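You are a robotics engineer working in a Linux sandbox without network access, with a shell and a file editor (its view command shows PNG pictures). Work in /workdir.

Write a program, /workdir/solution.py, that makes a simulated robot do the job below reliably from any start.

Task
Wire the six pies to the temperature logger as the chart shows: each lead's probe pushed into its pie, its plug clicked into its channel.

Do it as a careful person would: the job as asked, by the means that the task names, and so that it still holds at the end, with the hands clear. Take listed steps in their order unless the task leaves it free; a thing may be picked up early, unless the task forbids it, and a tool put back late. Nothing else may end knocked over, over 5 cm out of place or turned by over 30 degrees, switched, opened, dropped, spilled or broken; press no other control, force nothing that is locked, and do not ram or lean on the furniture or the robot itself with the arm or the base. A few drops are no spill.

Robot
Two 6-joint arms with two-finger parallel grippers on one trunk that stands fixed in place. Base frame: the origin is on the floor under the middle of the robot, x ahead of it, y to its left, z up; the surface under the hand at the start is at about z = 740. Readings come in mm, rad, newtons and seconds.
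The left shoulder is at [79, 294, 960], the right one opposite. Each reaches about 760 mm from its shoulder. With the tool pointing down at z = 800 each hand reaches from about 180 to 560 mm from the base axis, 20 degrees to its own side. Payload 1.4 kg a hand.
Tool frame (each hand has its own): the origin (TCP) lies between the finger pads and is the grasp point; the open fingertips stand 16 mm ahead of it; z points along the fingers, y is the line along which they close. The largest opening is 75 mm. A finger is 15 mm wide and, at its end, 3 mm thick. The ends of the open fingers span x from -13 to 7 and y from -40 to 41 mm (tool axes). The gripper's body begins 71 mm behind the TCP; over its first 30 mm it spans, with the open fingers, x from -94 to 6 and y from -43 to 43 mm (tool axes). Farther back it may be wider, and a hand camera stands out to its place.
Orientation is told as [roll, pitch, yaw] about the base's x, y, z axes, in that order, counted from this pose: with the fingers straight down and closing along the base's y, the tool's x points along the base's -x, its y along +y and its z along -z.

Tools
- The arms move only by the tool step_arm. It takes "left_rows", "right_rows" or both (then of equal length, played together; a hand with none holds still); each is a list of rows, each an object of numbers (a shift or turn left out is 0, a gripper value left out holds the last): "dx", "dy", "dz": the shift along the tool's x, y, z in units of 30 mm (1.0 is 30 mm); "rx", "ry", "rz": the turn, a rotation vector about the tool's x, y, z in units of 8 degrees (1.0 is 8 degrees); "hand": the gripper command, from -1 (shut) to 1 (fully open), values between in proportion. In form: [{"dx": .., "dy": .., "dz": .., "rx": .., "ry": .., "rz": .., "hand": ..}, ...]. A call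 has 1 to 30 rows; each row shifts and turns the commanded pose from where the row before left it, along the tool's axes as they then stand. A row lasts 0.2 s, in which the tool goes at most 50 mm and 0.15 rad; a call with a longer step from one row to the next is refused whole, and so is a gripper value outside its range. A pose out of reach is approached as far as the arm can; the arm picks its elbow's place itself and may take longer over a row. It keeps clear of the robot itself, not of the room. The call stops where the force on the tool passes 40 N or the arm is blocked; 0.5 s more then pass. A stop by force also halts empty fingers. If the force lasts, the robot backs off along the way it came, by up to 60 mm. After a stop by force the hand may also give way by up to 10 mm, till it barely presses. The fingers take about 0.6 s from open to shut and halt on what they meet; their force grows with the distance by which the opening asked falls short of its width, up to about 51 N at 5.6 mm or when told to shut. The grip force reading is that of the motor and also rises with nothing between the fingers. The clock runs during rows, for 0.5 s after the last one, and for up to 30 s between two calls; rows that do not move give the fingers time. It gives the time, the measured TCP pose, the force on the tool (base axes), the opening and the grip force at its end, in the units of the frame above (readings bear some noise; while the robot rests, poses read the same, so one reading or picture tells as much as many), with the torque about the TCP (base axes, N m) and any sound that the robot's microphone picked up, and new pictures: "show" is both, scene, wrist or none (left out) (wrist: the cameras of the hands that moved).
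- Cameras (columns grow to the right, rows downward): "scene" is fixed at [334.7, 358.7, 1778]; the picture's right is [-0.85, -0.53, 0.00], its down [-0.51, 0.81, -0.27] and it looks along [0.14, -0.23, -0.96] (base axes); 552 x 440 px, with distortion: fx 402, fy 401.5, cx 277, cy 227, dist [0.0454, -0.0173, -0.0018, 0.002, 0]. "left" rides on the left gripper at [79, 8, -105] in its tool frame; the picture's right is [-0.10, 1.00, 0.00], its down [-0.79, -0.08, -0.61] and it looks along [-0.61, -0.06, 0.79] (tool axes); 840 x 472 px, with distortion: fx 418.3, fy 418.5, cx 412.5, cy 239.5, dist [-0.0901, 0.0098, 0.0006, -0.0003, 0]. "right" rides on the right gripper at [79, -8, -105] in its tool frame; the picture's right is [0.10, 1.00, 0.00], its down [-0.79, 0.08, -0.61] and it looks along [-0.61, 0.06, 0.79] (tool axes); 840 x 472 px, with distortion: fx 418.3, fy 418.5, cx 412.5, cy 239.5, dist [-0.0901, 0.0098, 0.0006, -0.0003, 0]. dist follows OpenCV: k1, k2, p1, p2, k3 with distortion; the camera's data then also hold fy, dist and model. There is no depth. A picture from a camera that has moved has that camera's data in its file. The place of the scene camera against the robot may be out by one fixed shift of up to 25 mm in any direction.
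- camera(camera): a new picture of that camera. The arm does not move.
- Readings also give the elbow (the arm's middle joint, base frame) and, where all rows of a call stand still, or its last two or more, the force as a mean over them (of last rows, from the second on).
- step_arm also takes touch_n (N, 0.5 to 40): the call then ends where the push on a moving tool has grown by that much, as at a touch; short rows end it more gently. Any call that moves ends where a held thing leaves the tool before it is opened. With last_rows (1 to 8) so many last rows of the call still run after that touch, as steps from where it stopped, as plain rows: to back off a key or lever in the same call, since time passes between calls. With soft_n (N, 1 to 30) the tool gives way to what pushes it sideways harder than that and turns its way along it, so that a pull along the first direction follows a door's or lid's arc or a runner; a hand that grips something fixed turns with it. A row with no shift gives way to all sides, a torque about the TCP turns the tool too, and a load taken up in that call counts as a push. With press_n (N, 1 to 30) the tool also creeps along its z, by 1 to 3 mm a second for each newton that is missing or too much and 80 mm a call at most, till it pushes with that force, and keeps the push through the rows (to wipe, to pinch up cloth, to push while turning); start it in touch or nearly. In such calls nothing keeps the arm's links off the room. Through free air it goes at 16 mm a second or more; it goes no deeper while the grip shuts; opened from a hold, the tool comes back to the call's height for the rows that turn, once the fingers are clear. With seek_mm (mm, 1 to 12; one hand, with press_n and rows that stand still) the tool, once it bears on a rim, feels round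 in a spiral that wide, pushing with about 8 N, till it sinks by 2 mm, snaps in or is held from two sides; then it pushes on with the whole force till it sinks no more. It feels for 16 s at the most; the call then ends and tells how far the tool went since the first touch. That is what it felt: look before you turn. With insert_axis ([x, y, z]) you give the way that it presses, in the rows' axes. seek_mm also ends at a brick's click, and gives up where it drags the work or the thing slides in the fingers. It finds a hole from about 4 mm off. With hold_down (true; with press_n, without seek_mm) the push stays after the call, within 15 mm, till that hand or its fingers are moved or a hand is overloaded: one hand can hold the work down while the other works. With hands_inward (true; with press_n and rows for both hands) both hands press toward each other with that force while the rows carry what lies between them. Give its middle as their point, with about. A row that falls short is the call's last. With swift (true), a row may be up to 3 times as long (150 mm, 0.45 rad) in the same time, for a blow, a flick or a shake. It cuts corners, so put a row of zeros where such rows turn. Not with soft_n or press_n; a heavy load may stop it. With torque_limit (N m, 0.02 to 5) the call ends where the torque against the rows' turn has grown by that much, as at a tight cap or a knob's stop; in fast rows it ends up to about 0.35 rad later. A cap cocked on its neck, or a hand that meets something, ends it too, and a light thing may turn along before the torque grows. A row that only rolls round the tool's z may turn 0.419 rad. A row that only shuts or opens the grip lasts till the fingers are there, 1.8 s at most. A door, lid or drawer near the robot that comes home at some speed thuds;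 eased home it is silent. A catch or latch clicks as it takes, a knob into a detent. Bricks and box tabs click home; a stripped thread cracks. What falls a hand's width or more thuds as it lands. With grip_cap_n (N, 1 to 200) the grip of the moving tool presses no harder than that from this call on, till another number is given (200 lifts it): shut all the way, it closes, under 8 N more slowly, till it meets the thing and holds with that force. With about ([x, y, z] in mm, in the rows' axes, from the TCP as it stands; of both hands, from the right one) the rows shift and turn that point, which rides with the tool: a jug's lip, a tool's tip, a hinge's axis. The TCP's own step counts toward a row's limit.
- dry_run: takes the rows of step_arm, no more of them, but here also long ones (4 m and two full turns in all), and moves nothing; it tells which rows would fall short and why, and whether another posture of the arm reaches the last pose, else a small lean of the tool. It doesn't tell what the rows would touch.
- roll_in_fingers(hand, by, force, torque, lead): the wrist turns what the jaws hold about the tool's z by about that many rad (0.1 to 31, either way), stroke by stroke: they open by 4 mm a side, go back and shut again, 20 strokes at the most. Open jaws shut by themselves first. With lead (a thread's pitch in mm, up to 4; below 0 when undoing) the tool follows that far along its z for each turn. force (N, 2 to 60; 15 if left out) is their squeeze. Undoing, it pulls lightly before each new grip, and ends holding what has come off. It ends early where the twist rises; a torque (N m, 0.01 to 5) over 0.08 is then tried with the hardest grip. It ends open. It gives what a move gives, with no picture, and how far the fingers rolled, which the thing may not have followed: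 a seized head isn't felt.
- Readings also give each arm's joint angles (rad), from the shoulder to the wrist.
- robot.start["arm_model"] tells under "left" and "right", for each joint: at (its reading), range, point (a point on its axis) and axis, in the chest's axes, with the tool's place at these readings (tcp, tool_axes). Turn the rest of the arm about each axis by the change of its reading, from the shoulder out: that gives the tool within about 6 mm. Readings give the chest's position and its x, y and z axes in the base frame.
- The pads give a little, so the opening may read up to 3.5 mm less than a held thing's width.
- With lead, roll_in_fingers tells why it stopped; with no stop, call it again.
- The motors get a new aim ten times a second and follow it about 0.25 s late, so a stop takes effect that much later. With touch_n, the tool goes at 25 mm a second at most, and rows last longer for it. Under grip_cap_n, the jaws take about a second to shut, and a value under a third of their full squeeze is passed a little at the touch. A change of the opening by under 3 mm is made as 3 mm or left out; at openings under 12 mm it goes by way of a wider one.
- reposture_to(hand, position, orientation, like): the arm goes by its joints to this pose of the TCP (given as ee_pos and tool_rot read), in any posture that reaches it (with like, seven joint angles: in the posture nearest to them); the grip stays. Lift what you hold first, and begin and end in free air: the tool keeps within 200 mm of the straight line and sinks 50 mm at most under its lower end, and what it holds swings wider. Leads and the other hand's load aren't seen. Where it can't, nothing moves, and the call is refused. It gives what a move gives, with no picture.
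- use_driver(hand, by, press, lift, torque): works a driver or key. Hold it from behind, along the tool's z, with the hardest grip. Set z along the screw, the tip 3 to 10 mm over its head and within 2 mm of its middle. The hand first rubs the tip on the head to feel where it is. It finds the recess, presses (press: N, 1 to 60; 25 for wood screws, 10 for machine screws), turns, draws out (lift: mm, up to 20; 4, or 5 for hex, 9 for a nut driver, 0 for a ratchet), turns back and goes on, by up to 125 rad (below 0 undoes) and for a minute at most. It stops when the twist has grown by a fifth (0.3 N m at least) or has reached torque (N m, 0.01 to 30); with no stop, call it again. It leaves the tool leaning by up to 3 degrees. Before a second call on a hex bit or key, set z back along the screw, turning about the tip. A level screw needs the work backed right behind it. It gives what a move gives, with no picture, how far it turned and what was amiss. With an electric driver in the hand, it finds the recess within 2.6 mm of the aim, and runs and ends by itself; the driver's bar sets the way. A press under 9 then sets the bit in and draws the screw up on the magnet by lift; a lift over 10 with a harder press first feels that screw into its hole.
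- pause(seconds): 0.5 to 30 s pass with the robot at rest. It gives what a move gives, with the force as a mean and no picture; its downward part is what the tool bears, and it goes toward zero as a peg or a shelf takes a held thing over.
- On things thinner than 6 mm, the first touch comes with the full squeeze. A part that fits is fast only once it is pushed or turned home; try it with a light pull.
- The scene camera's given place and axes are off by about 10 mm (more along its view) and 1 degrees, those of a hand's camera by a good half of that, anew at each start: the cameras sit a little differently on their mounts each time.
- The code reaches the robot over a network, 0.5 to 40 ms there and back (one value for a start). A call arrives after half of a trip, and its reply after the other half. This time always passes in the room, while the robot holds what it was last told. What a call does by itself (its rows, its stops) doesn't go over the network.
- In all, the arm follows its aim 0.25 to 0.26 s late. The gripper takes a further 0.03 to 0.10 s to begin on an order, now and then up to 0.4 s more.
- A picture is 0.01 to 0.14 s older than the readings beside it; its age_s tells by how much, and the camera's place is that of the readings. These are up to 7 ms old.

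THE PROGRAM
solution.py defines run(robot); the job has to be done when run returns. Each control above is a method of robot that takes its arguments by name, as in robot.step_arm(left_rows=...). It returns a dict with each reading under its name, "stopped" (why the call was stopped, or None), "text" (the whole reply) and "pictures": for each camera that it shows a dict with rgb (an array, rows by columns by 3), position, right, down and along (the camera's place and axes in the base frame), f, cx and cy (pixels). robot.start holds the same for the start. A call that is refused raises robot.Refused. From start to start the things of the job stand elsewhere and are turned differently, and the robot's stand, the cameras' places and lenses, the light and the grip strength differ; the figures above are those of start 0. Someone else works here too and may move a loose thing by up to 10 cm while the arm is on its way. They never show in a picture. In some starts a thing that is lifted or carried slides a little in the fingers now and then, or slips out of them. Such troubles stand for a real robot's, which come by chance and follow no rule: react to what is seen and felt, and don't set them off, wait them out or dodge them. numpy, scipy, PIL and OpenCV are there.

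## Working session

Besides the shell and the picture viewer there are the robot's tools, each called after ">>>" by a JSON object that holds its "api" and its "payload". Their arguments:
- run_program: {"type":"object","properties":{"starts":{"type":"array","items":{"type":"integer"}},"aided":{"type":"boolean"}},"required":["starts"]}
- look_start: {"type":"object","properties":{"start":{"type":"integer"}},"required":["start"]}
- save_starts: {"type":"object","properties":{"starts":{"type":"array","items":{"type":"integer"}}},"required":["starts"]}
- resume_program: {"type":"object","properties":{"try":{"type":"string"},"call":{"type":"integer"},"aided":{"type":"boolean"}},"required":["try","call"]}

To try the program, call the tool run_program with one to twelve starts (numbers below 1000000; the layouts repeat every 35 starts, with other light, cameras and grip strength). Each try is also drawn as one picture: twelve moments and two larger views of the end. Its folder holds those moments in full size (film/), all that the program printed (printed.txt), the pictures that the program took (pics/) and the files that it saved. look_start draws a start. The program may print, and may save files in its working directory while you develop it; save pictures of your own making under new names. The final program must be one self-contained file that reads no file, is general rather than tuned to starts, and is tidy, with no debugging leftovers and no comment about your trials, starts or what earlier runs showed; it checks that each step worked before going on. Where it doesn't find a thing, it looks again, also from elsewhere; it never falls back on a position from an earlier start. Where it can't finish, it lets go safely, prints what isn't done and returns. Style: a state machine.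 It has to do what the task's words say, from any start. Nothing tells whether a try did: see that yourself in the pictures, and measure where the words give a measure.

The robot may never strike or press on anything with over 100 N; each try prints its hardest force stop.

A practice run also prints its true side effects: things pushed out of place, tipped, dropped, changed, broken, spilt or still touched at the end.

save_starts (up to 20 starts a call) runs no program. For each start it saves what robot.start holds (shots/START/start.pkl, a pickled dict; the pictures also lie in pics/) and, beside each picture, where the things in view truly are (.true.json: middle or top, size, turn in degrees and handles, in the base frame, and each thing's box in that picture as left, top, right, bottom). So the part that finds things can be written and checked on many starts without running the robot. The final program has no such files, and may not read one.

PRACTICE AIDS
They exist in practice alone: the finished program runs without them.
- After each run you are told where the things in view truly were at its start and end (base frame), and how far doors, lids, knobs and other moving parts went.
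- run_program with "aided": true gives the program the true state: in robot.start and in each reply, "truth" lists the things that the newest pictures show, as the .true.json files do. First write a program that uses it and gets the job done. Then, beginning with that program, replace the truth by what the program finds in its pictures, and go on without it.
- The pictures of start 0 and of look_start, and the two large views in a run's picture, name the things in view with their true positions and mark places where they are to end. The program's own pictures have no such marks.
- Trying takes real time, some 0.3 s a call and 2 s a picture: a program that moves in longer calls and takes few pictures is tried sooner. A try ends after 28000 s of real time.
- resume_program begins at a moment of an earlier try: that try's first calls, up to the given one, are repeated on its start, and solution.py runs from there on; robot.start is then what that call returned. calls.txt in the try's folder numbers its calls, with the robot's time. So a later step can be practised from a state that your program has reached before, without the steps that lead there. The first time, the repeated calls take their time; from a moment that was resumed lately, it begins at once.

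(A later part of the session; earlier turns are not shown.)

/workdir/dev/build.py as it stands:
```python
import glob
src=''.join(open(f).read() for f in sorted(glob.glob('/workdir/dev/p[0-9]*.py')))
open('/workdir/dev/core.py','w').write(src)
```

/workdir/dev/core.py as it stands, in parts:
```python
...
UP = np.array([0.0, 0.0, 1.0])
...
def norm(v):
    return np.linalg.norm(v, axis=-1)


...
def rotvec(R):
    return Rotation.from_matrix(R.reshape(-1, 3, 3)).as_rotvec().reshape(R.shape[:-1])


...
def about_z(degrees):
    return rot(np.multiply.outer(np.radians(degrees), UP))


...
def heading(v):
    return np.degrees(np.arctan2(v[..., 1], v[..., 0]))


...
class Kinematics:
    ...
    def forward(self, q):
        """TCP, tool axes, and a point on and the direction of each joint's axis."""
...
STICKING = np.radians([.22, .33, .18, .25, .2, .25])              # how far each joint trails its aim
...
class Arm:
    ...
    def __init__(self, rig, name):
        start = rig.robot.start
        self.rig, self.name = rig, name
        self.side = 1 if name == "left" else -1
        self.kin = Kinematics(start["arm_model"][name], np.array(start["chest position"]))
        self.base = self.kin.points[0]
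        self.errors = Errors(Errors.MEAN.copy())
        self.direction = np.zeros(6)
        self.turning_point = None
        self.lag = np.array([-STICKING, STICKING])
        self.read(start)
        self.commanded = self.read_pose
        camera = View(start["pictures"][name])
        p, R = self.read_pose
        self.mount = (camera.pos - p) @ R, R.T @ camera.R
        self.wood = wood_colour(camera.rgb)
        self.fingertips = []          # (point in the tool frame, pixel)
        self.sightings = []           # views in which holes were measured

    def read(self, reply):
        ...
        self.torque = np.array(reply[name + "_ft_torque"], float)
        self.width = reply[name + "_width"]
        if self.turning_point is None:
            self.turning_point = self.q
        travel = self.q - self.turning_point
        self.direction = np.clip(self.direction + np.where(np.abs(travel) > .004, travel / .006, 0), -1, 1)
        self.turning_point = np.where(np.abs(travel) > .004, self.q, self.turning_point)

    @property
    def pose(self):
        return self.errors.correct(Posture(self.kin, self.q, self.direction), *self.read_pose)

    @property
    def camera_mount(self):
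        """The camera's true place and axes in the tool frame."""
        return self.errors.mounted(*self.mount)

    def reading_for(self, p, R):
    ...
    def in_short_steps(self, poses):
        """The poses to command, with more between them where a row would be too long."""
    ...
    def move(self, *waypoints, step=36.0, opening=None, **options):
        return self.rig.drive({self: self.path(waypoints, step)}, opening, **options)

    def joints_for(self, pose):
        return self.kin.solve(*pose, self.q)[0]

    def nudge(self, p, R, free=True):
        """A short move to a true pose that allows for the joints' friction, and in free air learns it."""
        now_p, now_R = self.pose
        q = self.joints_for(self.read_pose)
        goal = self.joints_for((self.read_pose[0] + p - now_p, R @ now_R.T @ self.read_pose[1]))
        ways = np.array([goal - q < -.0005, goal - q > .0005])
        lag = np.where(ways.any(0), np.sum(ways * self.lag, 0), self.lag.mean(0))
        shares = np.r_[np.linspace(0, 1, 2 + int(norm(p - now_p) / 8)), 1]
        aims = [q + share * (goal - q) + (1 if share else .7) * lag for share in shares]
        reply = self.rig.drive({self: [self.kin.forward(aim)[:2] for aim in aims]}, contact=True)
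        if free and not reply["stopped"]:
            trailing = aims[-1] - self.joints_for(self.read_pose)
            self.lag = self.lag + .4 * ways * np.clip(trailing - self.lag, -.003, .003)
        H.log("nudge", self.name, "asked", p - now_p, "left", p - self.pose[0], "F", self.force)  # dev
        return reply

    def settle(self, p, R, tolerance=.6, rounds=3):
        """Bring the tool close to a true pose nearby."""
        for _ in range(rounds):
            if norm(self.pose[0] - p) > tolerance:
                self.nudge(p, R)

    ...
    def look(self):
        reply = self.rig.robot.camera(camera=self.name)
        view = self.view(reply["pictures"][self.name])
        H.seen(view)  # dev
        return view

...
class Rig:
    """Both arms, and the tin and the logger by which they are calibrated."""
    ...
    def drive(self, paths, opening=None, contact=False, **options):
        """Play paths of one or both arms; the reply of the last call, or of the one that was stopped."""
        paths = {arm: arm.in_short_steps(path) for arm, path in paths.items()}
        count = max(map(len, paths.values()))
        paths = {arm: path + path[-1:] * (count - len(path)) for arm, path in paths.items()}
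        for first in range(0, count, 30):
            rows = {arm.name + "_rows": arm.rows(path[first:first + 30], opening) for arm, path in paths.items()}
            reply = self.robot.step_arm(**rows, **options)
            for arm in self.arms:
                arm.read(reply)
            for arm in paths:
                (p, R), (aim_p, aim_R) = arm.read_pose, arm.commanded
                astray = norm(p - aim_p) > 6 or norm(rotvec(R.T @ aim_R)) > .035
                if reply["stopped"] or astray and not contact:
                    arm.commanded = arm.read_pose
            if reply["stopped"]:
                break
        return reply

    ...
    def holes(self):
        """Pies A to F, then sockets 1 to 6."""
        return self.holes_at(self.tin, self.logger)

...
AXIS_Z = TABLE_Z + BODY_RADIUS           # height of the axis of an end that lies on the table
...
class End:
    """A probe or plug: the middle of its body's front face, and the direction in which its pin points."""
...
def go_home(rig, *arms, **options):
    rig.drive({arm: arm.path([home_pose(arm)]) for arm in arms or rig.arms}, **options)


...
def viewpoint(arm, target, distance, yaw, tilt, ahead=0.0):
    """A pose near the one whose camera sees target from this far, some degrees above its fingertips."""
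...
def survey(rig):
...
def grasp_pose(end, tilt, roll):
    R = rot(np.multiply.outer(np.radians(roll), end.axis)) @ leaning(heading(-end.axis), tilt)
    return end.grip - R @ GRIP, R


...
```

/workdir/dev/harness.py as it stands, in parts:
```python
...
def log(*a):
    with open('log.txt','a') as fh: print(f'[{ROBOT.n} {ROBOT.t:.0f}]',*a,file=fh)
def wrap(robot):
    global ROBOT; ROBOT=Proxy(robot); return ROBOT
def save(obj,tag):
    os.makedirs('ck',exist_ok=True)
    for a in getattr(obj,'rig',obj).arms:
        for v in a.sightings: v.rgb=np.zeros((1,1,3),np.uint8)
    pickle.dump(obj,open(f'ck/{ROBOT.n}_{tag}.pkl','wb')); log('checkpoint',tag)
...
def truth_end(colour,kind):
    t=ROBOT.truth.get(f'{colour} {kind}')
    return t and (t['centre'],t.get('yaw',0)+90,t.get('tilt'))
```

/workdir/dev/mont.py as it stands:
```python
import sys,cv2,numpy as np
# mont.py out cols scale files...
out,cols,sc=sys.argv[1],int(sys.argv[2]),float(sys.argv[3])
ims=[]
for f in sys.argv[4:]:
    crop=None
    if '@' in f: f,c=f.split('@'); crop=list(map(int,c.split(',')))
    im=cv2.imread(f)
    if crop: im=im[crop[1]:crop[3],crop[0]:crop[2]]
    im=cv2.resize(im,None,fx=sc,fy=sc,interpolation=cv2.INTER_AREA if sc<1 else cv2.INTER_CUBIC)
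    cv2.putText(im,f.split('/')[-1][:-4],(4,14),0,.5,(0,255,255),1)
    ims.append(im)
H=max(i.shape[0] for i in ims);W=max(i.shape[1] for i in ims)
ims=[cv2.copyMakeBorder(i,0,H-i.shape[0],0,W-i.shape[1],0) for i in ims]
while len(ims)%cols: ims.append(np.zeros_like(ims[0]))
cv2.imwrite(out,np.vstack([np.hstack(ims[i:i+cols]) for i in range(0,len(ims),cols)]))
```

>>> {"api": "run_program", "payload": {"starts": [0,1], "aided": true}}

```text
start 0: the program crashed; ended at 106 s after 100 calls; force stops 0; side effects: lg black lead plug is still touched; lg black lead is still touched; picture: runs/012_start0/film.png
truly, at the start (base frame, mm): red lead middle [533.0, 528.0, 743.0]; red probe middle [405.0, 489.0, 746.0], turned -65.0 degrees; red plug middle [426.0, 457.0, 746.0], turned -65.0 degrees; blue lead middle [609.0, 323.0, 743.0]; blue probe middle [493.0, 390.0, 746.0], turned -112.0 degrees; blue plug middle [485.0, 353.0, 746.0], turned -112.0 degrees; green lead middle [584.0, 233.0, 743.0]; green probe middle [461.0, 288.0, 746.0], turned -106.0 degrees; green plug middle [457.0, 250.0, 746.0], turned -106.0 degrees; black lead middle [498.0, -160.0, 743.0]; black probe middle [372.0, -112.0, 746.0], turned -103.0 degrees; black plug middle [370.0, -151.0, 746.0], turned -103.0 degrees; white lead middle [580.0, -225.0, 743.0]; white probe middle [445.0, -223.0, 746.0], turned -83.0 degrees; white plug middle [456.0, -260.0, 746.0], turned -83.0 degrees; purple lead middle [537.0, -385.0, 743.0]
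truly, at the end (base frame, mm): red lead middle [533.0, 528.0, 743.0]; red probe middle [405.0, 489.0, 746.0], turned -65.0 degrees; red plug middle [426.0, 457.0, 746.0], turned -65.0 degrees; blue lead middle [609.0, 323.0, 743.0]; blue probe middle [493.0, 390.0, 746.0], turned -112.0 degrees; blue plug middle [485.0, 353.0, 746.0], turned -112.0 degrees; green lead middle [584.0, 233.0, 743.0]; green probe middle [461.0, 288.0, 746.0], turned -106.0 degrees; green plug middle [457.0, 250.0, 746.0], turned -106.0 degrees; black lead middle [471.0, -35.0, 840.0]; black probe middle [364.0, -103.0, 746.0], turned 124.0 degrees; black plug middle [393.0, -38.0, 922.0], turned -72.0 degrees; white lead middle [580.0, -225.0, 743.0]; white probe middle [445.0, -223.0, 746.0], turned -83.0 degrees; white plug middle [456.0, -260.0, 746.0], turned -83.0 degrees; purple lead middle [537.0, -385.0, 743.0]
Traceback (most recent call last):
  File "solution.py", line 13, in run
    rig.target,rig.held=enter(rig,arm,colour,held,index); H.save(rig,'entered')
                        ~~~~~^^^^^^^^^^^^^^^^^^^^^^^^^^^
  File "/workdir/dev/core.py", line 1268, in enter
    arm.move(upright_pose(held, rig.holes[index] + 80 * UP, yaw), upright_pose(held, rig.holes[index] + 25 * UP, yaw))
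    ~~~~~~~~^^^^^^^^^^^^^^^^^^^^^^^^^^^^^^^^^^^^^^^^^^^^^^^^^^^^^^^^^^^^^^^^^^^^^^^^^^^^^^^^^^^^^^^^^^^^^^^^^^^^^^^^^^
  File "/workdir/dev/core.py", line 420, in move
    return self.rig.drive({self: self.path(waypoints, step)}, opening, **options)
                                 ~~~~~~~~~^^^^^^^^^^^^^^^^^
  File "/workdir/dev/core.py", line 385, in path
    raise Trouble("a pose is out of the %s arm's reach" % self.name)
core.Trouble: a pose is out of the right arm's reach

start 1: the program crashed; ended at 137 s after 120 calls; force stops 0; side effects: lg green lead probe is still touched; picture: runs/012_start1/film.png
truly, at the start (base frame, mm): red lead middle [410.0, 470.0, 743.0]; red probe middle [275.0, 465.0, 746.0], turned -80.0 degrees; red plug middle [288.0, 429.0, 746.0], turned -80.0 degrees; blue lead middle [503.0, 339.0, 744.0]; blue probe middle [375.0, 387.0, 746.0], turned -102.0 degrees; blue plug middle [378.0, 345.0, 746.0], turned -106.0 degrees; green lead middle [436.0, 317.0, 743.0]; green probe middle [303.0, 304.0, 746.0], turned -76.0 degrees; green plug middle [317.0, 269.0, 746.0], turned -76.0 degrees; black lead middle [473.0, -164.0, 743.0]; black probe middle [342.0, -135.0, 746.0], turned -94.0 degrees; black plug middle [345.0, -173.0, 746.0], turned -94.0 degrees; white lead middle [365.0, -208.0, 743.0]; white probe middle [238.0, -164.0, 746.0], turned -101.0 degrees; white plug middle [237.0, -203.0, 746.0], turned -101.0 degrees; purple lead middle [431.0, -257.0, 744.0]
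truly, at the end (base frame, mm): red lead middle [410.0, 470.0, 743.0]; red plug middle [288.0, 429.0, 746.0], turned -80.0 degrees; blue lead middle [503.0, 346.0, 743.0]; blue probe middle [375.0, 386.0, 746.0], turned -102.0 degrees; blue plug middle [377.0, 352.0, 746.0], turned -95.0 degrees; green lead middle [373.0, 121.0, 844.0]; green probe middle [270.0, 63.0, 867.0], turned -131.0 degrees; green plug middle [295.0, 243.0, 749.0], turned 26.0 degrees; black lead middle [473.0, -164.0, 743.0]; black probe middle [342.0, -135.0, 746.0], turned -94.0 degrees; black plug middle [345.0, -173.0, 746.0], turned -94.0 degrees; white lead middle [365.0, -208.0, 743.0]; white probe middle [238.0, -164.0, 746.0], turned -101.0 degrees; white plug middle [237.0, -203.0, 746.0], turned -101.0 degrees; purple lead middle [431.0, -257.0, 744.0]; purple probe middle [300.0, -285.0, 746.0], turned -70.0 degrees
Traceback (most recent call last):
  File "solution.py", line 13, in run
    rig.target,rig.held=enter(rig,arm,colour,held,index); H.save(rig,'entered')
                        ~~~~~^^^^^^^^^^^^^^^^^^^^^^^^^^^
  File "/workdir/dev/core.py", line 1271, in enter
    hole = sight_hole(rig, arm, view, index)
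  File "/workdir/dev/core.py", line 1255, in sight_hole
    raise Trouble("the hole is not seen")
core.Trouble: the hole is not seen
```

```bash
cd /workdir; cat runs/012_start0/log.txt runs/012_start1/log.txt | cut -c1-200; ls runs/012_start0/dbg runs/012_start1/dbg; python3 dev/mont.py tmp/m.png 5 0.45 runs/012_start0/dbg/*.png runs/012_start1/dbg/*.png
```

```text
[63 61] [432.9  96.3  -3. ] [577.7  89.5   1.9]
[63 61] checkpoint survey
[65 63] ends black | plug [ 380.8 -139.3  745.8] -9 q0.67 s0.92 l0.26 f0.99 True | probe [ 393.7 -102.7  745.8] -12 q0.49 s0.83 l0.13 f0.98 True
[67 65] ends black | probe [ 388.9 -139.7  745.8] -12 q0.41 s0.64 l0.11 f0.96 True | probe [ 412.3 -104.5  745.8] 167 q0.37 s0.60 l0.13 f0.84 True
[67 65] ([372.0, -112.0, 746.0], -13.0, 90)
[67 65] grasp plan 0.0 0.0 gap 64 room 0.64
[69 67] refit [-1.5 -2.2  0. ] -8.3 q0.33 seen0.98
[71 68] refit [-1.8 -0.   0. ] -7.7 q0.31 seen0.98
[72 69] nudge right asked [ -2.2  -0.2 -11.9] left [ 0.5 -0.1 -0.4] F [-0.1  0.7  0.5]
[73 70] nudge right asked [ 0.5 -0.1 -3.4] left [0.8 0.9 0.2] F [-1.3 -1.1  0.4]
[74 72] nudge right asked [ 0.8  0.9 -2.8] left [ 0.1 -0.   0.7] F [ 3.3  0.  -1.3]
[75 73] nudge right asked [ 0.1 -0.  -2.3] left [-0.7  0.5 -1.1] F [ 0.2 -1.   2.1]
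[76 74] nudge right asked [-0.7  0.5 -4.1] left [-0.5 -0.2 -4. ] F [ 0.5 -0.4  4.1]
[77 74] in hand [ 1.1 -1.6 10.5] [100.    0.9  -0.7] q0.42 seen1.00 w24.3
[78 75] gripped 10.9 [ 0.5  0.2 -5. ]
[80 77] in hand [-1.3  0.9 10.9] [99.9 -2.8 -2.1] q0.48 seen0.85 w10.9
[80 77] checkpoint picked
[80 77] least 25
[80 77] meeting [-30. 130.  35.  20.] room 0.42
[87 88] pushed [-4.3 -8.9 11. ] [-2.2  0.2  2. ] [ 0.1 -1.3 -1.2] 10.6
[90 92] watch [ 0.8  0.9 11.2] swing 60.9 q0.53 seen1.00
[96 100] pushed [-6.5 -4.8  3.5] [-3.   0.3 -0.6] [-0.1 -0.1  0. ] 11.5
[99 104] watch [2.7 0.9 9.5] swing 25.0 q0.45 seen1.00
[100 106] checkpoint pivoted
[65 67] [318.7  71.6  -0.7] [461.6  88.5   2.3]
[65 67] checkpoint survey
[67 68] ends green | probe [294.6 315.1 745.8] 16 q0.77 s1.09 l0.43 f1.00 True | plug [301.2 277.9 745.8] 16 q0.79 s0.92 l0.26 f1.00 True
[69 69] ends green | probe [294.6 315.  745.8] 16 q0.78 s1.14 l0.41 f1.00 True | plug [301.5 277.9 745.8] 15 q0.80 s1.01 l0.31 f1.00 True
[69 69] ([303.0, 304.0, 746.0], 14.0, 90)
[69 69] grasp plan 0.0 0.0 gap 71 room 0.80
[71 71] refit [0.9 0.2 0. ] 15.8 q0.74 seen0.95
[73 72] refit [0.6 0.7 0. ] 15.6 q0.84 seen0.95
[74 73] nudge left asked [ -0.5   0.3 -10.5] left [ 0.3 -1.  -0.6] F [-0.7 -0.8  0.9]
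[75 74] nudge left asked [ 0.3 -1.  -3.6] left [-0.5 -0.1 -1.3] F [-1.1  0.6  2. ]
[76 76] nudge left asked [-0.5 -0.1 -4.3] left [-0.4 -0.5 -3.9] F [-3.8 -0.9  4.9]
[77 76] in hand [ 1.2  0.  10.4] [100.    0.   -1.3] q0.85 seen0.98 w24.5
[78 77] gripped 10.8 [0.4 0.5 0.9]
[80 79] in hand [ 0.7 -0.2 11.2] [99.9  0.7 -5.3] q0.77 seen0.80 w10.8
[80 79] checkpoint picked
[80 79] least 22
[80 79] meeting [-30. 130.  35.  20.] room 0.64
[87 90] pushed [-9.2 16.6 25.3] [-0.4  3.1  2.1] [ 0.2  0.4 -1.6] 10.8
[90 94] watch [ 3.2 -0.2  3.7] swing 56.6 q0.13 seen1.00
[96 102] pushed [ 2.1  2.3 -7.2] [-0.3  1.3 -1.3] [ 0.3 -0.1 -1. ] 11.5
[99 107] watch [ 0.2 -0.2  4.5] swing 60.6 q0.24 seen1.00
[105 114] pushed [ 2.   2.7 -6. ] [ 0.6  0.5 -1.3] [ 1.   0.  -0.7] 11.5
[108 119] watch [ 0.7 -0.1  3.2] swing 57.7 q0.21 seen1.00
[114 126] pushed [ 2.4  1.  -6.5] [-0.3  0.4 -1.9] [0.9 0.3 0.3] 11.2
[117 131] watch [ 1.  -0.   5.1] swing 58.6 q0.17 seen1.00
[118 135] checkpoint pivoted
[120 137] in hand [ 0.5  0.1 12.4] [85.5 -0.4 51.9] q0.61 seen0.83 w10.4
[120 137] holes [(2, [0.3, -1.2])]
runs/012_start0/dbg:
0065_ends.png
0067_ends.png
0069_refit.png
0071_refit.png
0077_hand.png
0080_hand.png
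0085_before.png
0087_pushed.png
0090_watch.png
0094_before.png
0096_pushed.png
0099_watch.png

runs/012_start1/dbg:
0067_ends.png
0069_ends.png
0071_refit.png
0073_refit.png
0077_hand.png
0080_hand.png
0085_before.png
0087_pushed.png
0090_watch.png
0094_before.png
0096_pushed.png
0099_watch.png
0103_before.png
0105_pushed.png
0108_watch.png
0112_before.png
0114_pushed.png
0117_watch.png
0120_hand.png
```

View /workdir/tmp/m.png

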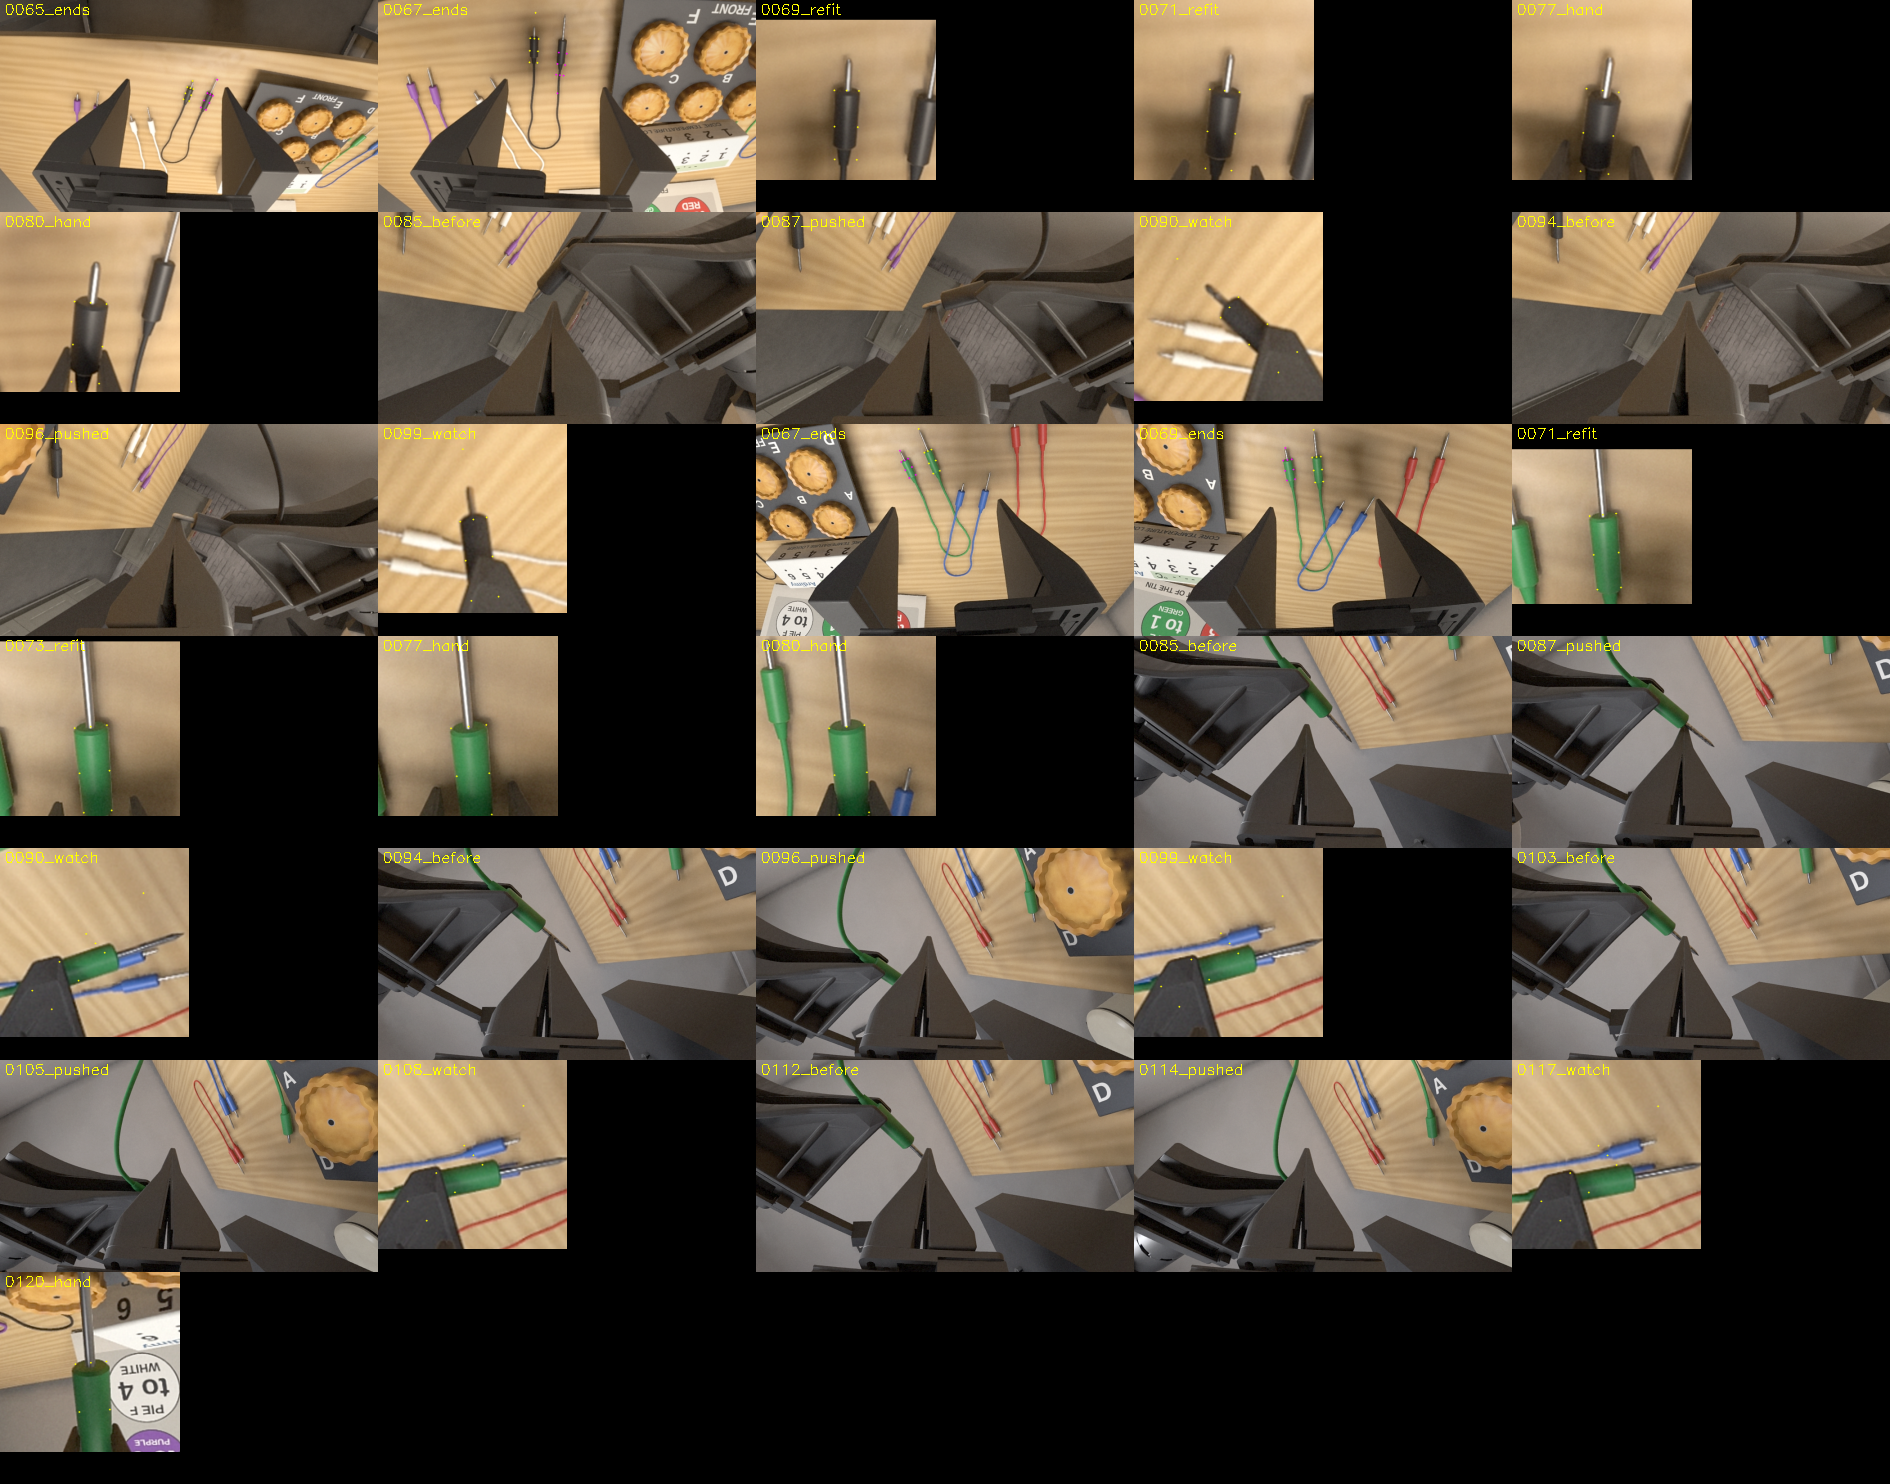

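```bash
cd /workdir; sed -n '81,99p' runs/012_start1/trace.txt | grep -v camera | cut -c1-330; echo; sed -n '81,99p' runs/012_start0/trace.txt | grep -v camera | cut -c1-330
```

```text
81 81.5 step_arm {'left_rows': 9} [301.1, 188.2, 942.0] F[-2.8, 0.6, -2.9] w10.8 g23.7
82 86.2 step_arm {'right_rows': 20} [256.2, 189.6, 950.8] F[0.4, 1.4, -0.1] w0.0 g35.3
83 87.1 step_arm {'right_rows': 2} [272.7, 207.7, 944.0] F[-0.7, -3.7, -0.2] w0.0 g36.1
84 87.8 step_arm {'left_rows': 1, 'grip_cap_n': 3} [301.2, 188.4, 942.0] F[0.2, 0.6, -0.9] w10.8 g24.0
86 90.0 step_arm {'right_rows': 8} [277.7, 198.9, 925.4] F[-0.4, 3.1, 2.1] w0.0 g35.3
88 90.8 step_arm {'left_rows': 1, 'grip_cap_n': 200} [305.2, 186.7, 942.3] F[0.7, -0.1, -1.5] w10.4 g48.9
89 94.3 step_arm {'right_rows': 14} [252.2, 142.7, 1033.3] F[-3.3, -8.5, -5.6] w0.0 g34.9
91 97.6 step_arm {'right_rows': 13} [253.9, 179.8, 928.9] F[-0.6, -3.8, 1.3] w0.0 g35.4
92 98.6 step_arm {'right_rows': 2} [268.6, 198.4, 923.2] F[-1.9, -4.3, -0.8] w0.0 g36.0
93 99.8 step_arm {'left_rows': 1, 'grip_cap_n': 3} [305.8, 189.8, 942.2] F[0.3, 0.7, -1.2] w11.2 g6.9
95 102.1 step_arm {'right_rows': 8} [302.5, 173.3, 892.6] F[-0.3, 1.3, -1.3] w0.0 g35.5
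97 103.4 step_arm {'left_rows': 1, 'grip_cap_n': 200} [303.2, 189.3, 942.2] F[0.3, 0.3, -0.6] w10.4 g54.5
98 106.7 step_arm {'right_rows': 14} [261.2, 134.6, 1015.0] F[-1.9, -3.3, -3.1] w0.0 g35.4

81 79.7 step_arm {'right_rows': 9} [391.6, -50.3, 939.9] F[-3.1, -2.9, -2.6] w10.9 g22.0
82 84.4 step_arm {'left_rows': 21} [340.5, -39.4, 947.3] F[-2.5, 3.2, 0.9] w0.0 g39.3
83 85.4 step_arm {'left_rows': 2} [352.7, -59.9, 938.3] F[-1.8, 1.1, -0.5] w0.0 g39.7
84 86.1 step_arm {'right_rows': 1, 'grip_cap_n': 3} [392.5, -50.2, 940.3] F[-0.1, -0.1, -0.8] w10.9 g21.9
86 88.3 step_arm {'left_rows': 8} [364.2, -44.2, 912.5] F[-2.2, 0.2, 2.0] w0.0 g38.8
88 89.1 step_arm {'right_rows': 1, 'grip_cap_n': 200} [397.4, -47.9, 941.4] F[-1.0, -0.7, -2.1] w10.2 g46.2
89 92.4 step_arm {'left_rows': 14} [337.4, 5.7, 1036.3] F[-2.5, 1.6, -4.3] w0.0 g39.3
91 95.7 step_arm {'left_rows': 13} [340.5, -30.8, 928.6] F[-1.2, 2.6, 1.7] w0.0 g38.9
92 96.6 step_arm {'left_rows': 2} [352.8, -52.8, 919.1] F[-1.7, 2.9, 1.4] w0.0 g39.2
93 97.4 step_arm {'right_rows': 1, 'grip_cap_n': 3} [395.0, -48.3, 941.9] F[-1.7, -0.9, -2.3] w11.2 g6.1
95 99.6 step_arm {'left_rows': 8} [377.7, -29.1, 903.9] F[-3.0, 0.3, -0.6] w0.0 g39.8
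97 100.4 step_arm {'right_rows': 1, 'grip_cap_n': 200} [398.1, -47.5, 942.5] F[1.6, 1.3, 0.0] w10.2 g51.1
98 103.7 step_arm {'left_rows': 14} [342.6, 14.4, 1022.4] F[-2.9, 2.2, -2.6] w0.0 g39.3
```

```bash
cd /workdir
python3 - <<'E'
s=open('dev/p2_arm.py').read()
a=s.index("    def nudge("); b=s.index("    def settle(")
s=s[:a]+'''    def learn_sag(self, way, trust):
        """Note how far the joints hang from their aims, having last moved the given way (-1 to 1)."""
        trailing = self.joints_for(self.commanded) - self.joints_for(self.read_pose)
        self.sag = self.sag + trust * (trailing - STICKING * way - self.sag)

    def nudge(self, p, R, free=True):
        """A short move to a true pose that allows for the joints' sag and friction."""
        now_p, now_R = self.pose
        q = self.joints_for(self.read_pose)
        goal = self.joints_for((self.read_pose[0] + p - now_p, R @ now_R.T @ self.read_pose[1]))
        way = np.sign(goal - q) * (np.abs(goal - q) > .0005)
        shares = np.r_[np.linspace(0, 1, 2 + int(norm(p - now_p) / 8)), 1]
        aims = [q + share * (goal - q) + self.sag + (1 if share else .7) * STICKING * way for share in shares]
        reply = self.rig.drive({self: [self.kin.forward(aim)[:2] for aim in aims]}, contact=True)
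        if free and not reply["stopped"]:
            self.learn_sag(way, .5 * np.abs(way))
        H.log("nudge", self.name, "asked", p - now_p, "left", p - self.pose[0], "F", self.force)  # dev
        return reply

'''+s[b:]
s=s.replace("        self.lag = np.array([-STICKING, STICKING])\n","        self.sag = np.zeros(6)\n")
a=s.index("        paths = {arm: arm.in_short_steps"); b=s.index("    @property\n    def holes(")
s=s[:a]+'''        before = {arm: arm.commanded for arm in paths}
        paths = {arm: arm.in_short_steps(path) for arm, path in paths.items()}
        count = max(map(len, paths.values()))
        for first in range(0, count, 30):
            rows = {arm.name + "_rows": arm.rows((path + path[-1:] * count)[first:min(first + 30, count)], opening)
                    for arm, path in paths.items()}
            reply = self.robot.step_arm(**rows, **options)
            for arm in self.arms:
                arm.read(reply)
            if reply["stopped"]:
                break
        for arm, path in paths.items():
            (p, R), (aim_p, aim_R) = arm.read_pose, arm.commanded
            if reply["stopped"] or not contact and (norm(p - aim_p) > 14 or norm(rotvec(R.T @ aim_R)) > .07):
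                H.log("RESYNC", arm.name, reply["stopped"], p - aim_p)  # dev
                arm.commanded, arm.sag = arm.read_pose, np.zeros(6)
            elif not contact:
                way = np.tanh((arm.joints_for(path[-1]) - arm.joints_for(([before[arm]] + path)[-2])) / STICKING)
                arm.learn_sag(way, float(np.abs(way).max() > .5))
        return reply

'''+s[b:]
open('dev/p2_arm.py','w').write(s)
E
cat > solution.py <<'E'
import sys; sys.path.insert(0,'/workdir/dev')
from core import *
import harness as H, time
def run(robot):
    rig=Rig(H.wrap(robot)); survey(rig); H.log(rig.tin,rig.logger); H.save(rig,'survey')
    for arm in rig.arms:
        H.TAG='over'
        for x,y in ((370, 250), (370, 340), (480, 280)):
            arm.move(viewpoint(arm, np.array([x, rig.tin[1] + arm.side * y, AXIS_Z]), 330, 0, 0), opening=75); arm.look()
        for colour in (('green',) if arm.side>0 else ('black','white')):
            for kind in ('plug','probe'):
                t=H.truth_end(colour,kind)
                if not t: continue
                ax=-about_z(t[1])[:,0]; e=End(kind,np.array(t[0])+ax*(11 if kind=='plug' else 6),ax)
                try:
                    H.TAG='close'; arm.move(viewpoint(arm, e.middle, 260, np.clip(heading(-e.axis), -60, 60), 0, ahead=10),opening=75); arm.look()
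                    p,R=grasp_pose(e,0,0)
                    if colour=='green': continue
                    for h in (55,):
                        H.TAG='hover'; arm.move((p+h*UP,R),opening=24); arm.look()
                except Trouble as x: H.log(x)
        go_home(rig,arm)
E
python3 dev/build.py
```

```text
(no output)
```

>>> {"api": "run_program", "payload": {"starts": [2,3,4,5,6,7,8,9], "aided": true}}

```text
start 2: the program ran to its end; ended at 94 s after 102 calls; force stops 0; side effects: none; picture: runs/013_start2/film.png
truly, at the start (base frame, mm): red lead middle [527.0, 357.0, 744.0]; red probe middle [400.0, 395.0, 746.0], turned -97.0 degrees; red plug middle [398.0, 360.0, 746.0], turned -98.0 degrees; blue lead middle [461.0, 359.0, 743.0]; blue probe middle [343.0, 296.0, 746.0], turned -54.0 degrees; blue plug middle [370.0, 269.0, 746.0], turned -54.0 degrees; green lead middle [406.0, 145.0, 743.0]; green probe middle [290.0, 212.0, 746.0], turned -112.0 degrees; green plug middle [281.0, 175.0, 746.0], turned -112.0 degrees; black lead middle [411.0, -266.0, 743.0]; black probe middle [282.0, -230.0, 746.0], turned -97.0 degrees; black plug middle [283.0, -269.0, 746.0], turned -97.0 degrees; white lead middle [420.0, -354.0, 743.0]; white probe middle [289.0, -326.0, 746.0], turned -94.0 degrees; white plug middle [292.0, -364.0, 746.0], turned -94.0 degrees; purple lead middle [522.0, -450.0, 743.0]
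truly, at the end (base frame, mm): red lead middle [527.0, 357.0, 744.0]; red probe middle [400.0, 395.0, 746.0], turned -97.0 degrees; red plug middle [398.0, 360.0, 746.0], turned -98.0 degrees; blue lead middle [461.0, 359.0, 743.0]; blue probe middle [343.0, 296.0, 746.0], turned -54.0 degrees; blue plug middle [370.0, 269.0, 746.0], turned -54.0 degrees; green lead middle [406.0, 145.0, 743.0]; green probe middle [290.0, 212.0, 746.0], turned -112.0 degrees; green plug middle [281.0, 175.0, 746.0], turned -112.0 degrees; black lead middle [411.0, -266.0, 743.0]; black probe middle [282.0, -230.0, 746.0], turned -97.0 degrees; black plug middle [283.0, -269.0, 746.0], turned -97.0 degrees; white lead middle [420.0, -354.0, 743.0]; white probe middle [289.0, -326.0, 746.0], turned -94.0 degrees; white plug middle [292.0, -364.0, 746.0], turned -94.0 degrees; purple lead middle [522.0, -450.0, 743.0]

start 3: the program ran to its end; ended at 86 s after 96 calls; force stops 0; side effects: none; picture: runs/013_start3/film.png
truly, at the start (base frame, mm): red lead middle [463.0, 359.0, 743.0]; red probe middle [332.0, 412.0, 746.0], turned -104.0 degrees; red plug middle [342.0, 370.0, 746.0], turned -108.0 degrees; blue lead middle [519.0, 331.0, 744.0]; blue probe middle [382.0, 302.0, 746.0], turned -75.0 degrees; blue plug middle [423.0, 250.0, 746.0], turned -63.0 degrees; green lead middle [434.0, 129.0, 743.0]; green probe middle [308.0, 166.0, 746.0], turned -104.0 degrees; green plug middle [305.0, 128.0, 746.0], turned -104.0 degrees; black lead middle [551.0, -160.0, 743.0]; black probe middle [426.0, -209.0, 746.0], turned -60.0 degrees; black plug middle [451.0, -239.0, 746.0], turned -60.0 degrees; white lead middle [404.0, -294.0, 743.0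]; white probe middle [270.0, -289.0, 746.0], turned -84.0 degrees; white plug middle [280.0, -326.0, 746.0], turned -84.0 degrees; purple lead middle [438.0, -464.0, 743.0]
truly, at the end (base frame, mm): red lead middle [463.0, 359.0, 743.0]; red probe middle [332.0, 412.0, 746.0], turned -104.0 degrees; red plug middle [342.0, 370.0, 746.0], turned -108.0 degrees; blue lead middle [519.0, 331.0, 744.0]; blue probe middle [382.0, 302.0, 746.0], turned -75.0 degrees; blue plug middle [423.0, 250.0, 746.0], turned -63.0 degrees; green lead middle [434.0, 129.0, 743.0]; green probe middle [308.0, 166.0, 746.0], turned -104.0 degrees; green plug middle [305.0, 128.0, 746.0], turned -104.0 degrees; black lead middle [551.0, -160.0, 743.0]; black probe middle [426.0, -209.0, 746.0], turned -60.0 degrees; black plug middle [451.0, -239.0, 746.0], turned -60.0 degrees; white lead middle [404.0, -294.0, 743.0]; white probe middle [270.0, -289.0, 746.0], turned -84.0 degrees; white plug middle [280.0, -326.0, 746.0], turned -84.0 degrees; purple lead middle [438.0, -464.0, 743.0]

start 4: the program ran to its end; ended at 85 s after 92 calls; force stops 0; side effects: none; picture: runs/013_start4/film.png
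truly, at the start (base frame, mm): red lead middle [373.0, 365.0, 746.0]; red probe middle [253.0, 422.0, 746.0], turned -109.0 degrees; red plug middle [246.0, 384.0, 746.0], turned -109.0 degrees; blue lead middle [526.0, 399.0, 743.0]; blue probe middle [404.0, 343.0, 746.0], turned -57.0 degrees; blue plug middle [430.0, 314.0, 746.0], turned -57.0 degrees; green lead middle [476.0, 175.0, 743.0]; green probe middle [359.0, 241.0, 746.0], turned -111.0 degrees; green plug middle [351.0, 203.0, 746.0], turned -111.0 degrees; black lead middle [562.0, -205.0, 742.0]; black probe middle [438.0, -188.0, 746.0], turned -92.0 degrees; black plug middle [443.0, -227.0, 746.0], turned -92.0 degrees; white lead middle [369.0, -226.0, 742.0]; white probe middle [243.0, -177.0, 746.0], turned -84.0 degrees; white plug middle [253.0, -214.0, 746.0], turned -84.0 degrees; purple lead middle [425.0, -410.0, 743.0]
truly, at the end (base frame, mm): red lead middle [373.0, 365.0, 746.0]; blue lead middle [526.0, 399.0, 743.0]; blue probe middle [404.0, 343.0, 746.0], turned -57.0 degrees; blue plug middle [430.0, 314.0, 746.0], turned -57.0 degrees; green lead middle [476.0, 175.0, 743.0]; green probe middle [359.0, 241.0, 746.0], turned -111.0 degrees; green plug middle [351.0, 203.0, 746.0], turned -111.0 degrees; black lead middle [562.0, -205.0, 742.0]; black probe middle [438.0, -188.0, 746.0], turned -92.0 degrees; black plug middle [443.0, -227.0, 746.0], turned -92.0 degrees; white lead middle [369.0, -226.0, 742.0]; white probe middle [243.0, -177.0, 746.0], turned -84.0 degrees; white plug middle [253.0, -214.0, 746.0], turned -84.0 degrees; purple lead middle [425.0, -410.0, 743.0]; purple probe middle [303.0, -356.0, 746.0], turned -106.0 degrees; purple plug middle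 [298.0, -394.0, 746.0], turned -106.0 degrees

start 5: the program ran to its end; ended at 85 s after 97 calls; force stops 0; side effects: none; picture: runs/013_start5/film.png
truly, at the start (base frame, mm): red lead middle [557.0, 320.0, 743.0]; red probe middle [450.0, 402.0, 746.0], turned -119.0 degrees; red plug middle [437.0, 365.0, 746.0], turned -119.0 degrees; blue lead middle [498.0, 238.0, 743.0]; blue probe middle [380.0, 301.0, 746.0], turned -110.0 degrees; blue plug middle [373.0, 264.0, 746.0], turned -110.0 degrees; green lead middle [440.0, 161.0, 743.0]; green probe middle [309.0, 191.0, 746.0], turned -94.0 degrees; green plug middle [312.0, 152.0, 746.0], turned -94.0 degrees; black lead middle [576.0, -204.0, 743.0]; black probe middle [442.0, -206.0, 746.0], turned -81.0 degrees; black plug middle [454.0, -243.0, 746.0], turned -81.0 degrees; white lead middle [571.0, -337.0, 743.0]; white probe middle [443.0, -298.0, 746.0], turned -98.0 degrees; white plug middle [443.0, -336.0, 746.0], turned -98.0 degrees; purple lead middle [514.0, -440.0, 743.0]
truly, at the end (base frame, mm): red lead middle [557.0, 320.0, 743.0]; red probe middle [450.0, 402.0, 746.0], turned -119.0 degrees; red plug middle [437.0, 365.0, 746.0], turned -119.0 degrees; blue lead middle [498.0, 238.0, 743.0]; blue probe middle [380.0, 301.0, 746.0], turned -110.0 degrees; blue plug middle [373.0, 264.0, 746.0], turned -110.0 degrees; green lead middle [440.0, 161.0, 743.0]; green probe middle [309.0, 191.0, 746.0], turned -94.0 degrees; green plug middle [312.0, 152.0, 746.0], turned -94.0 degrees; black lead middle [576.0, -204.0, 743.0]; black probe middle [442.0, -206.0, 746.0], turned -81.0 degrees; black plug middle [454.0, -243.0, 746.0], turned -81.0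 degrees; white lead middle [571.0, -337.0, 743.0]; white probe middle [443.0, -298.0, 746.0], turned -98.0 degrees; white plug middle [443.0, -336.0, 746.0], turned -98.0 degrees; purple lead middle [514.0, -440.0, 743.0]

start 6: the program ran to its end; ended at 86 s after 101 calls; force stops 0; side effects: none; picture: runs/013_start6/film.png
truly, at the start (base frame, mm): red lead middle [476.0, 477.0, 747.0]; red probe middle [350.0, 519.0, 746.0], turned -101.0 degrees; red plug middle [348.0, 480.0, 746.0], turned -102.0 degrees; blue lead middle [560.0, 497.0, 743.0]; blue probe middle [436.0, 446.0, 746.0], turned -60.0 degrees; blue plug middle [461.0, 417.0, 746.0], turned -60.0 degrees; green lead middle [467.0, 415.0, 743.0]; green probe middle [343.0, 362.0, 746.0], turned -59.0 degrees; green plug middle [368.0, 333.0, 746.0], turned -58.0 degrees; black lead middle [616.0, -80.0, 743.0]; black probe middle [483.0, -89.0, 746.0], turned -80.0 degrees; black plug middle [495.0, -125.0, 746.0], turned -80.0 degrees; white lead middle [632.0, -158.0, 743.0]; white probe middle [500.0, -186.0, 746.0], turned -68.0 degrees; white plug middle [520.0, -219.0, 746.0], turned -68.0 degrees; purple lead middle [508.0, -251.0, 742.0]
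truly, at the end (base frame, mm): red lead middle [476.0, 477.0, 747.0]; red probe middle [350.0, 519.0, 746.0], turned -101.0 degrees; red plug middle [348.0, 480.0, 746.0], turned -102.0 degrees; blue lead middle [560.0, 497.0, 743.0]; blue probe middle [436.0, 446.0, 746.0], turned -60.0 degrees; blue plug middle [461.0, 417.0, 746.0], turned -60.0 degrees; green lead middle [467.0, 415.0, 743.0]; green probe middle [343.0, 362.0, 746.0], turned -59.0 degrees; green plug middle [368.0, 333.0, 746.0], turned -58.0 degrees; black lead middle [616.0, -80.0, 743.0]; black probe middle [483.0, -89.0, 746.0], turned -80.0 degrees; black plug middle [495.0, -125.0, 746.0], turned -80.0 degrees; white lead middle [632.0, -158.0, 743.0]; white probe middle [500.0, -186.0, 746.0], turned -68.0 degrees; white plug middle [520.0, -219.0, 746.0], turned -68.0 degrees; purple lead middle [508.0, -251.0, 742.0]

start 7: the program ran to its end; ended at 89 s after 103 calls; force stops 0; side effects: none; picture: runs/013_start7/film.png
truly, at the start (base frame, mm): red lead middle [412.0, 420.0, 743.0]; red probe middle [288.0, 470.0, 746.0], turned -104.0 degrees; red plug middle [285.0, 432.0, 746.0], turned -104.0 degrees; blue lead middle [559.0, 332.0, 743.0]; blue probe middle [440.0, 394.0, 746.0], turned -112.0 degrees; blue plug middle [433.0, 354.0, 746.0], turned -108.0 degrees; green lead middle [419.0, 258.0, 743.0]; green probe middle [293.0, 305.0, 746.0], turned -102.0 degrees; green plug middle [291.0, 266.0, 746.0], turned -102.0 degrees; black lead middle [432.0, -165.0, 743.0]; black probe middle [311.0, -138.0, 746.0], turned -112.0 degrees; black plug middle [303.0, -175.0, 746.0], turned -112.0 degrees; white lead middle [541.0, -215.0, 743.0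]; white probe middle [410.0, -187.0, 746.0], turned -94.0 degrees; white plug middle [414.0, -225.0, 746.0], turned -94.0 degrees; purple lead middle [436.0, -277.0, 743.0]
truly, at the end (base frame, mm): red lead middle [412.0, 420.0, 743.0]; red probe middle [288.0, 470.0, 746.0], turned -104.0 degrees; red plug middle [285.0, 432.0, 746.0], turned -104.0 degrees; blue lead middle [559.0, 332.0, 743.0]; blue probe middle [440.0, 394.0, 746.0], turned -112.0 degrees; blue plug middle [433.0, 354.0, 746.0], turned -108.0 degrees; green lead middle [419.0, 258.0, 743.0]; green probe middle [293.0, 305.0, 746.0], turned -102.0 degrees; green plug middle [291.0, 266.0, 746.0], turned -102.0 degrees; black lead middle [432.0, -165.0, 743.0]; black probe middle [311.0, -138.0, 746.0], turned -112.0 degrees; black plug middle [303.0, -175.0, 746.0], turned -112.0 degrees; white lead middle [541.0, -215.0, 743.0]; white probe middle [410.0, -187.0, 746.0], turned -94.0 degrees; white plug middle [414.0, -225.0, 746.0], turned -94.0 degrees; purple lead middle [436.0, -277.0, 743.0]

start 8: the program ran to its end; ended at 87 s after 97 calls; force stops 0; side effects: none; picture: runs/013_start8/film.png
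truly, at the start (base frame, mm): red lead middle [516.0, 541.0, 743.0]; red probe middle [382.0, 555.0, 746.0], turned -88.0 degrees; red plug middle [390.0, 517.0, 746.0], turned -88.0 degrees; blue lead middle [413.0, 394.0, 744.0]; blue probe middle [282.0, 396.0, 746.0], turned 85.0 degrees; blue plug middle [296.0, 354.0, 746.0], turned 108.0 degrees; green lead middle [418.0, 320.0, 743.0]; green probe middle [288.0, 296.0, 746.0], turned -74.0 degrees; green plug middle [300.0, 270.0, 746.0], turned -75.0 degrees; black lead middle [528.0, -141.0, 743.0]; black probe middle [399.0, -105.0, 746.0], turned -97.0 degrees; black plug middle [400.0, -144.0, 746.0], turned -97.0 degrees; white lead middle [490.0, -244.0, 743.0]; white probe middle [361.0, -207.0, 746.0], turned -97.0 degrees; white plug middle [362.0, -246.0, 746.0], turned -98.0 degrees; purple lead middle [471.0, -331.0, 743.0]
truly, at the end (base frame, mm): red lead middle [516.0, 541.0, 743.0]; red probe middle [382.0, 555.0, 746.0], turned -88.0 degrees; red plug middle [390.0, 517.0, 746.0], turned -88.0 degrees; blue lead middle [413.0, 394.0, 744.0]; blue probe middle [282.0, 396.0, 746.0], turned 85.0 degrees; blue plug middle [296.0, 354.0, 746.0], turned 108.0 degrees; green lead middle [418.0, 320.0, 743.0]; green probe middle [288.0, 296.0, 746.0], turned -74.0 degrees; green plug middle [300.0, 270.0, 746.0], turned -75.0 degrees; black lead middle [528.0, -141.0, 743.0]; black probe middle [399.0, -105.0, 746.0], turned -97.0 degrees; black plug middle [400.0, -144.0, 746.0], turned -97.0 degrees; white lead middle [490.0, -244.0, 743.0]; white probe middle [361.0, -207.0, 746.0], turned -97.0 degrees; white plug middle [362.0, -246.0, 746.0], turned -98.0 degrees; purple lead middle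 [471.0, -331.0, 743.0]

start 9: the program ran to its end; ended at 84 s after 94 calls; force stops 0; side effects: none; picture: runs/013_start9/film.png
truly, at the start (base frame, mm): red lead middle [462.0, 472.0, 743.0]; red probe middle [330.0, 446.0, 746.0], turned -71.0 degrees; red plug middle [348.0, 412.0, 746.0], turned -71.0 degrees; blue lead middle [550.0, 265.0, 743.0]; blue probe middle [450.0, 354.0, 746.0], turned -123.0 degrees; blue plug middle [434.0, 319.0, 746.0], turned -123.0 degrees; green lead middle [565.0, 188.0, 748.0]; green probe middle [445.0, 242.0, 746.0], turned -112.0 degrees; green plug middle [437.0, 205.0, 746.0], turned -112.0 degrees; black lead middle [523.0, -217.0, 743.0]; black probe middle [393.0, -183.0, 746.0], turned -96.0 degrees; black plug middle [395.0, -221.0, 746.0], turned -96.0 degrees; white lead middle [437.0, -298.0, 743.0]; white probe middle [305.0, -275.0, 746.0], turned -91.0 degrees; white plug middle [310.0, -313.0, 746.0], turned -91.0 degrees; purple lead middle [611.0, -400.0, 743.0]
truly, at the end (base frame, mm): red lead middle [462.0, 472.0, 743.0]; blue lead middle [550.0, 265.0, 743.0]; blue probe middle [450.0, 354.0, 746.0], turned -123.0 degrees; blue plug middle [434.0, 319.0, 746.0], turned -123.0 degrees; green lead middle [565.0, 188.0, 748.0]; green probe middle [445.0, 242.0, 746.0], turned -112.0 degrees; green plug middle [437.0, 205.0, 746.0], turned -112.0 degrees; black lead middle [523.0, -217.0, 743.0]; black probe middle [393.0, -183.0, 746.0], turned -96.0 degrees; black plug middle [395.0, -221.0, 746.0], turned -96.0 degrees; white lead middle [437.0, -298.0, 743.0]; white probe middle [305.0, -275.0, 746.0], turned -91.0 degrees; white plug middle [310.0, -313.0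, 746.0], turned -91.0 degrees; purple lead middle [611.0, -400.0, 743.0]; purple probe middle [477.0, -406.0, 746.0], turned -79.0 degrees; purple plug middle [490.0, -442.0, 746.0], turned -79.0 degrees
```

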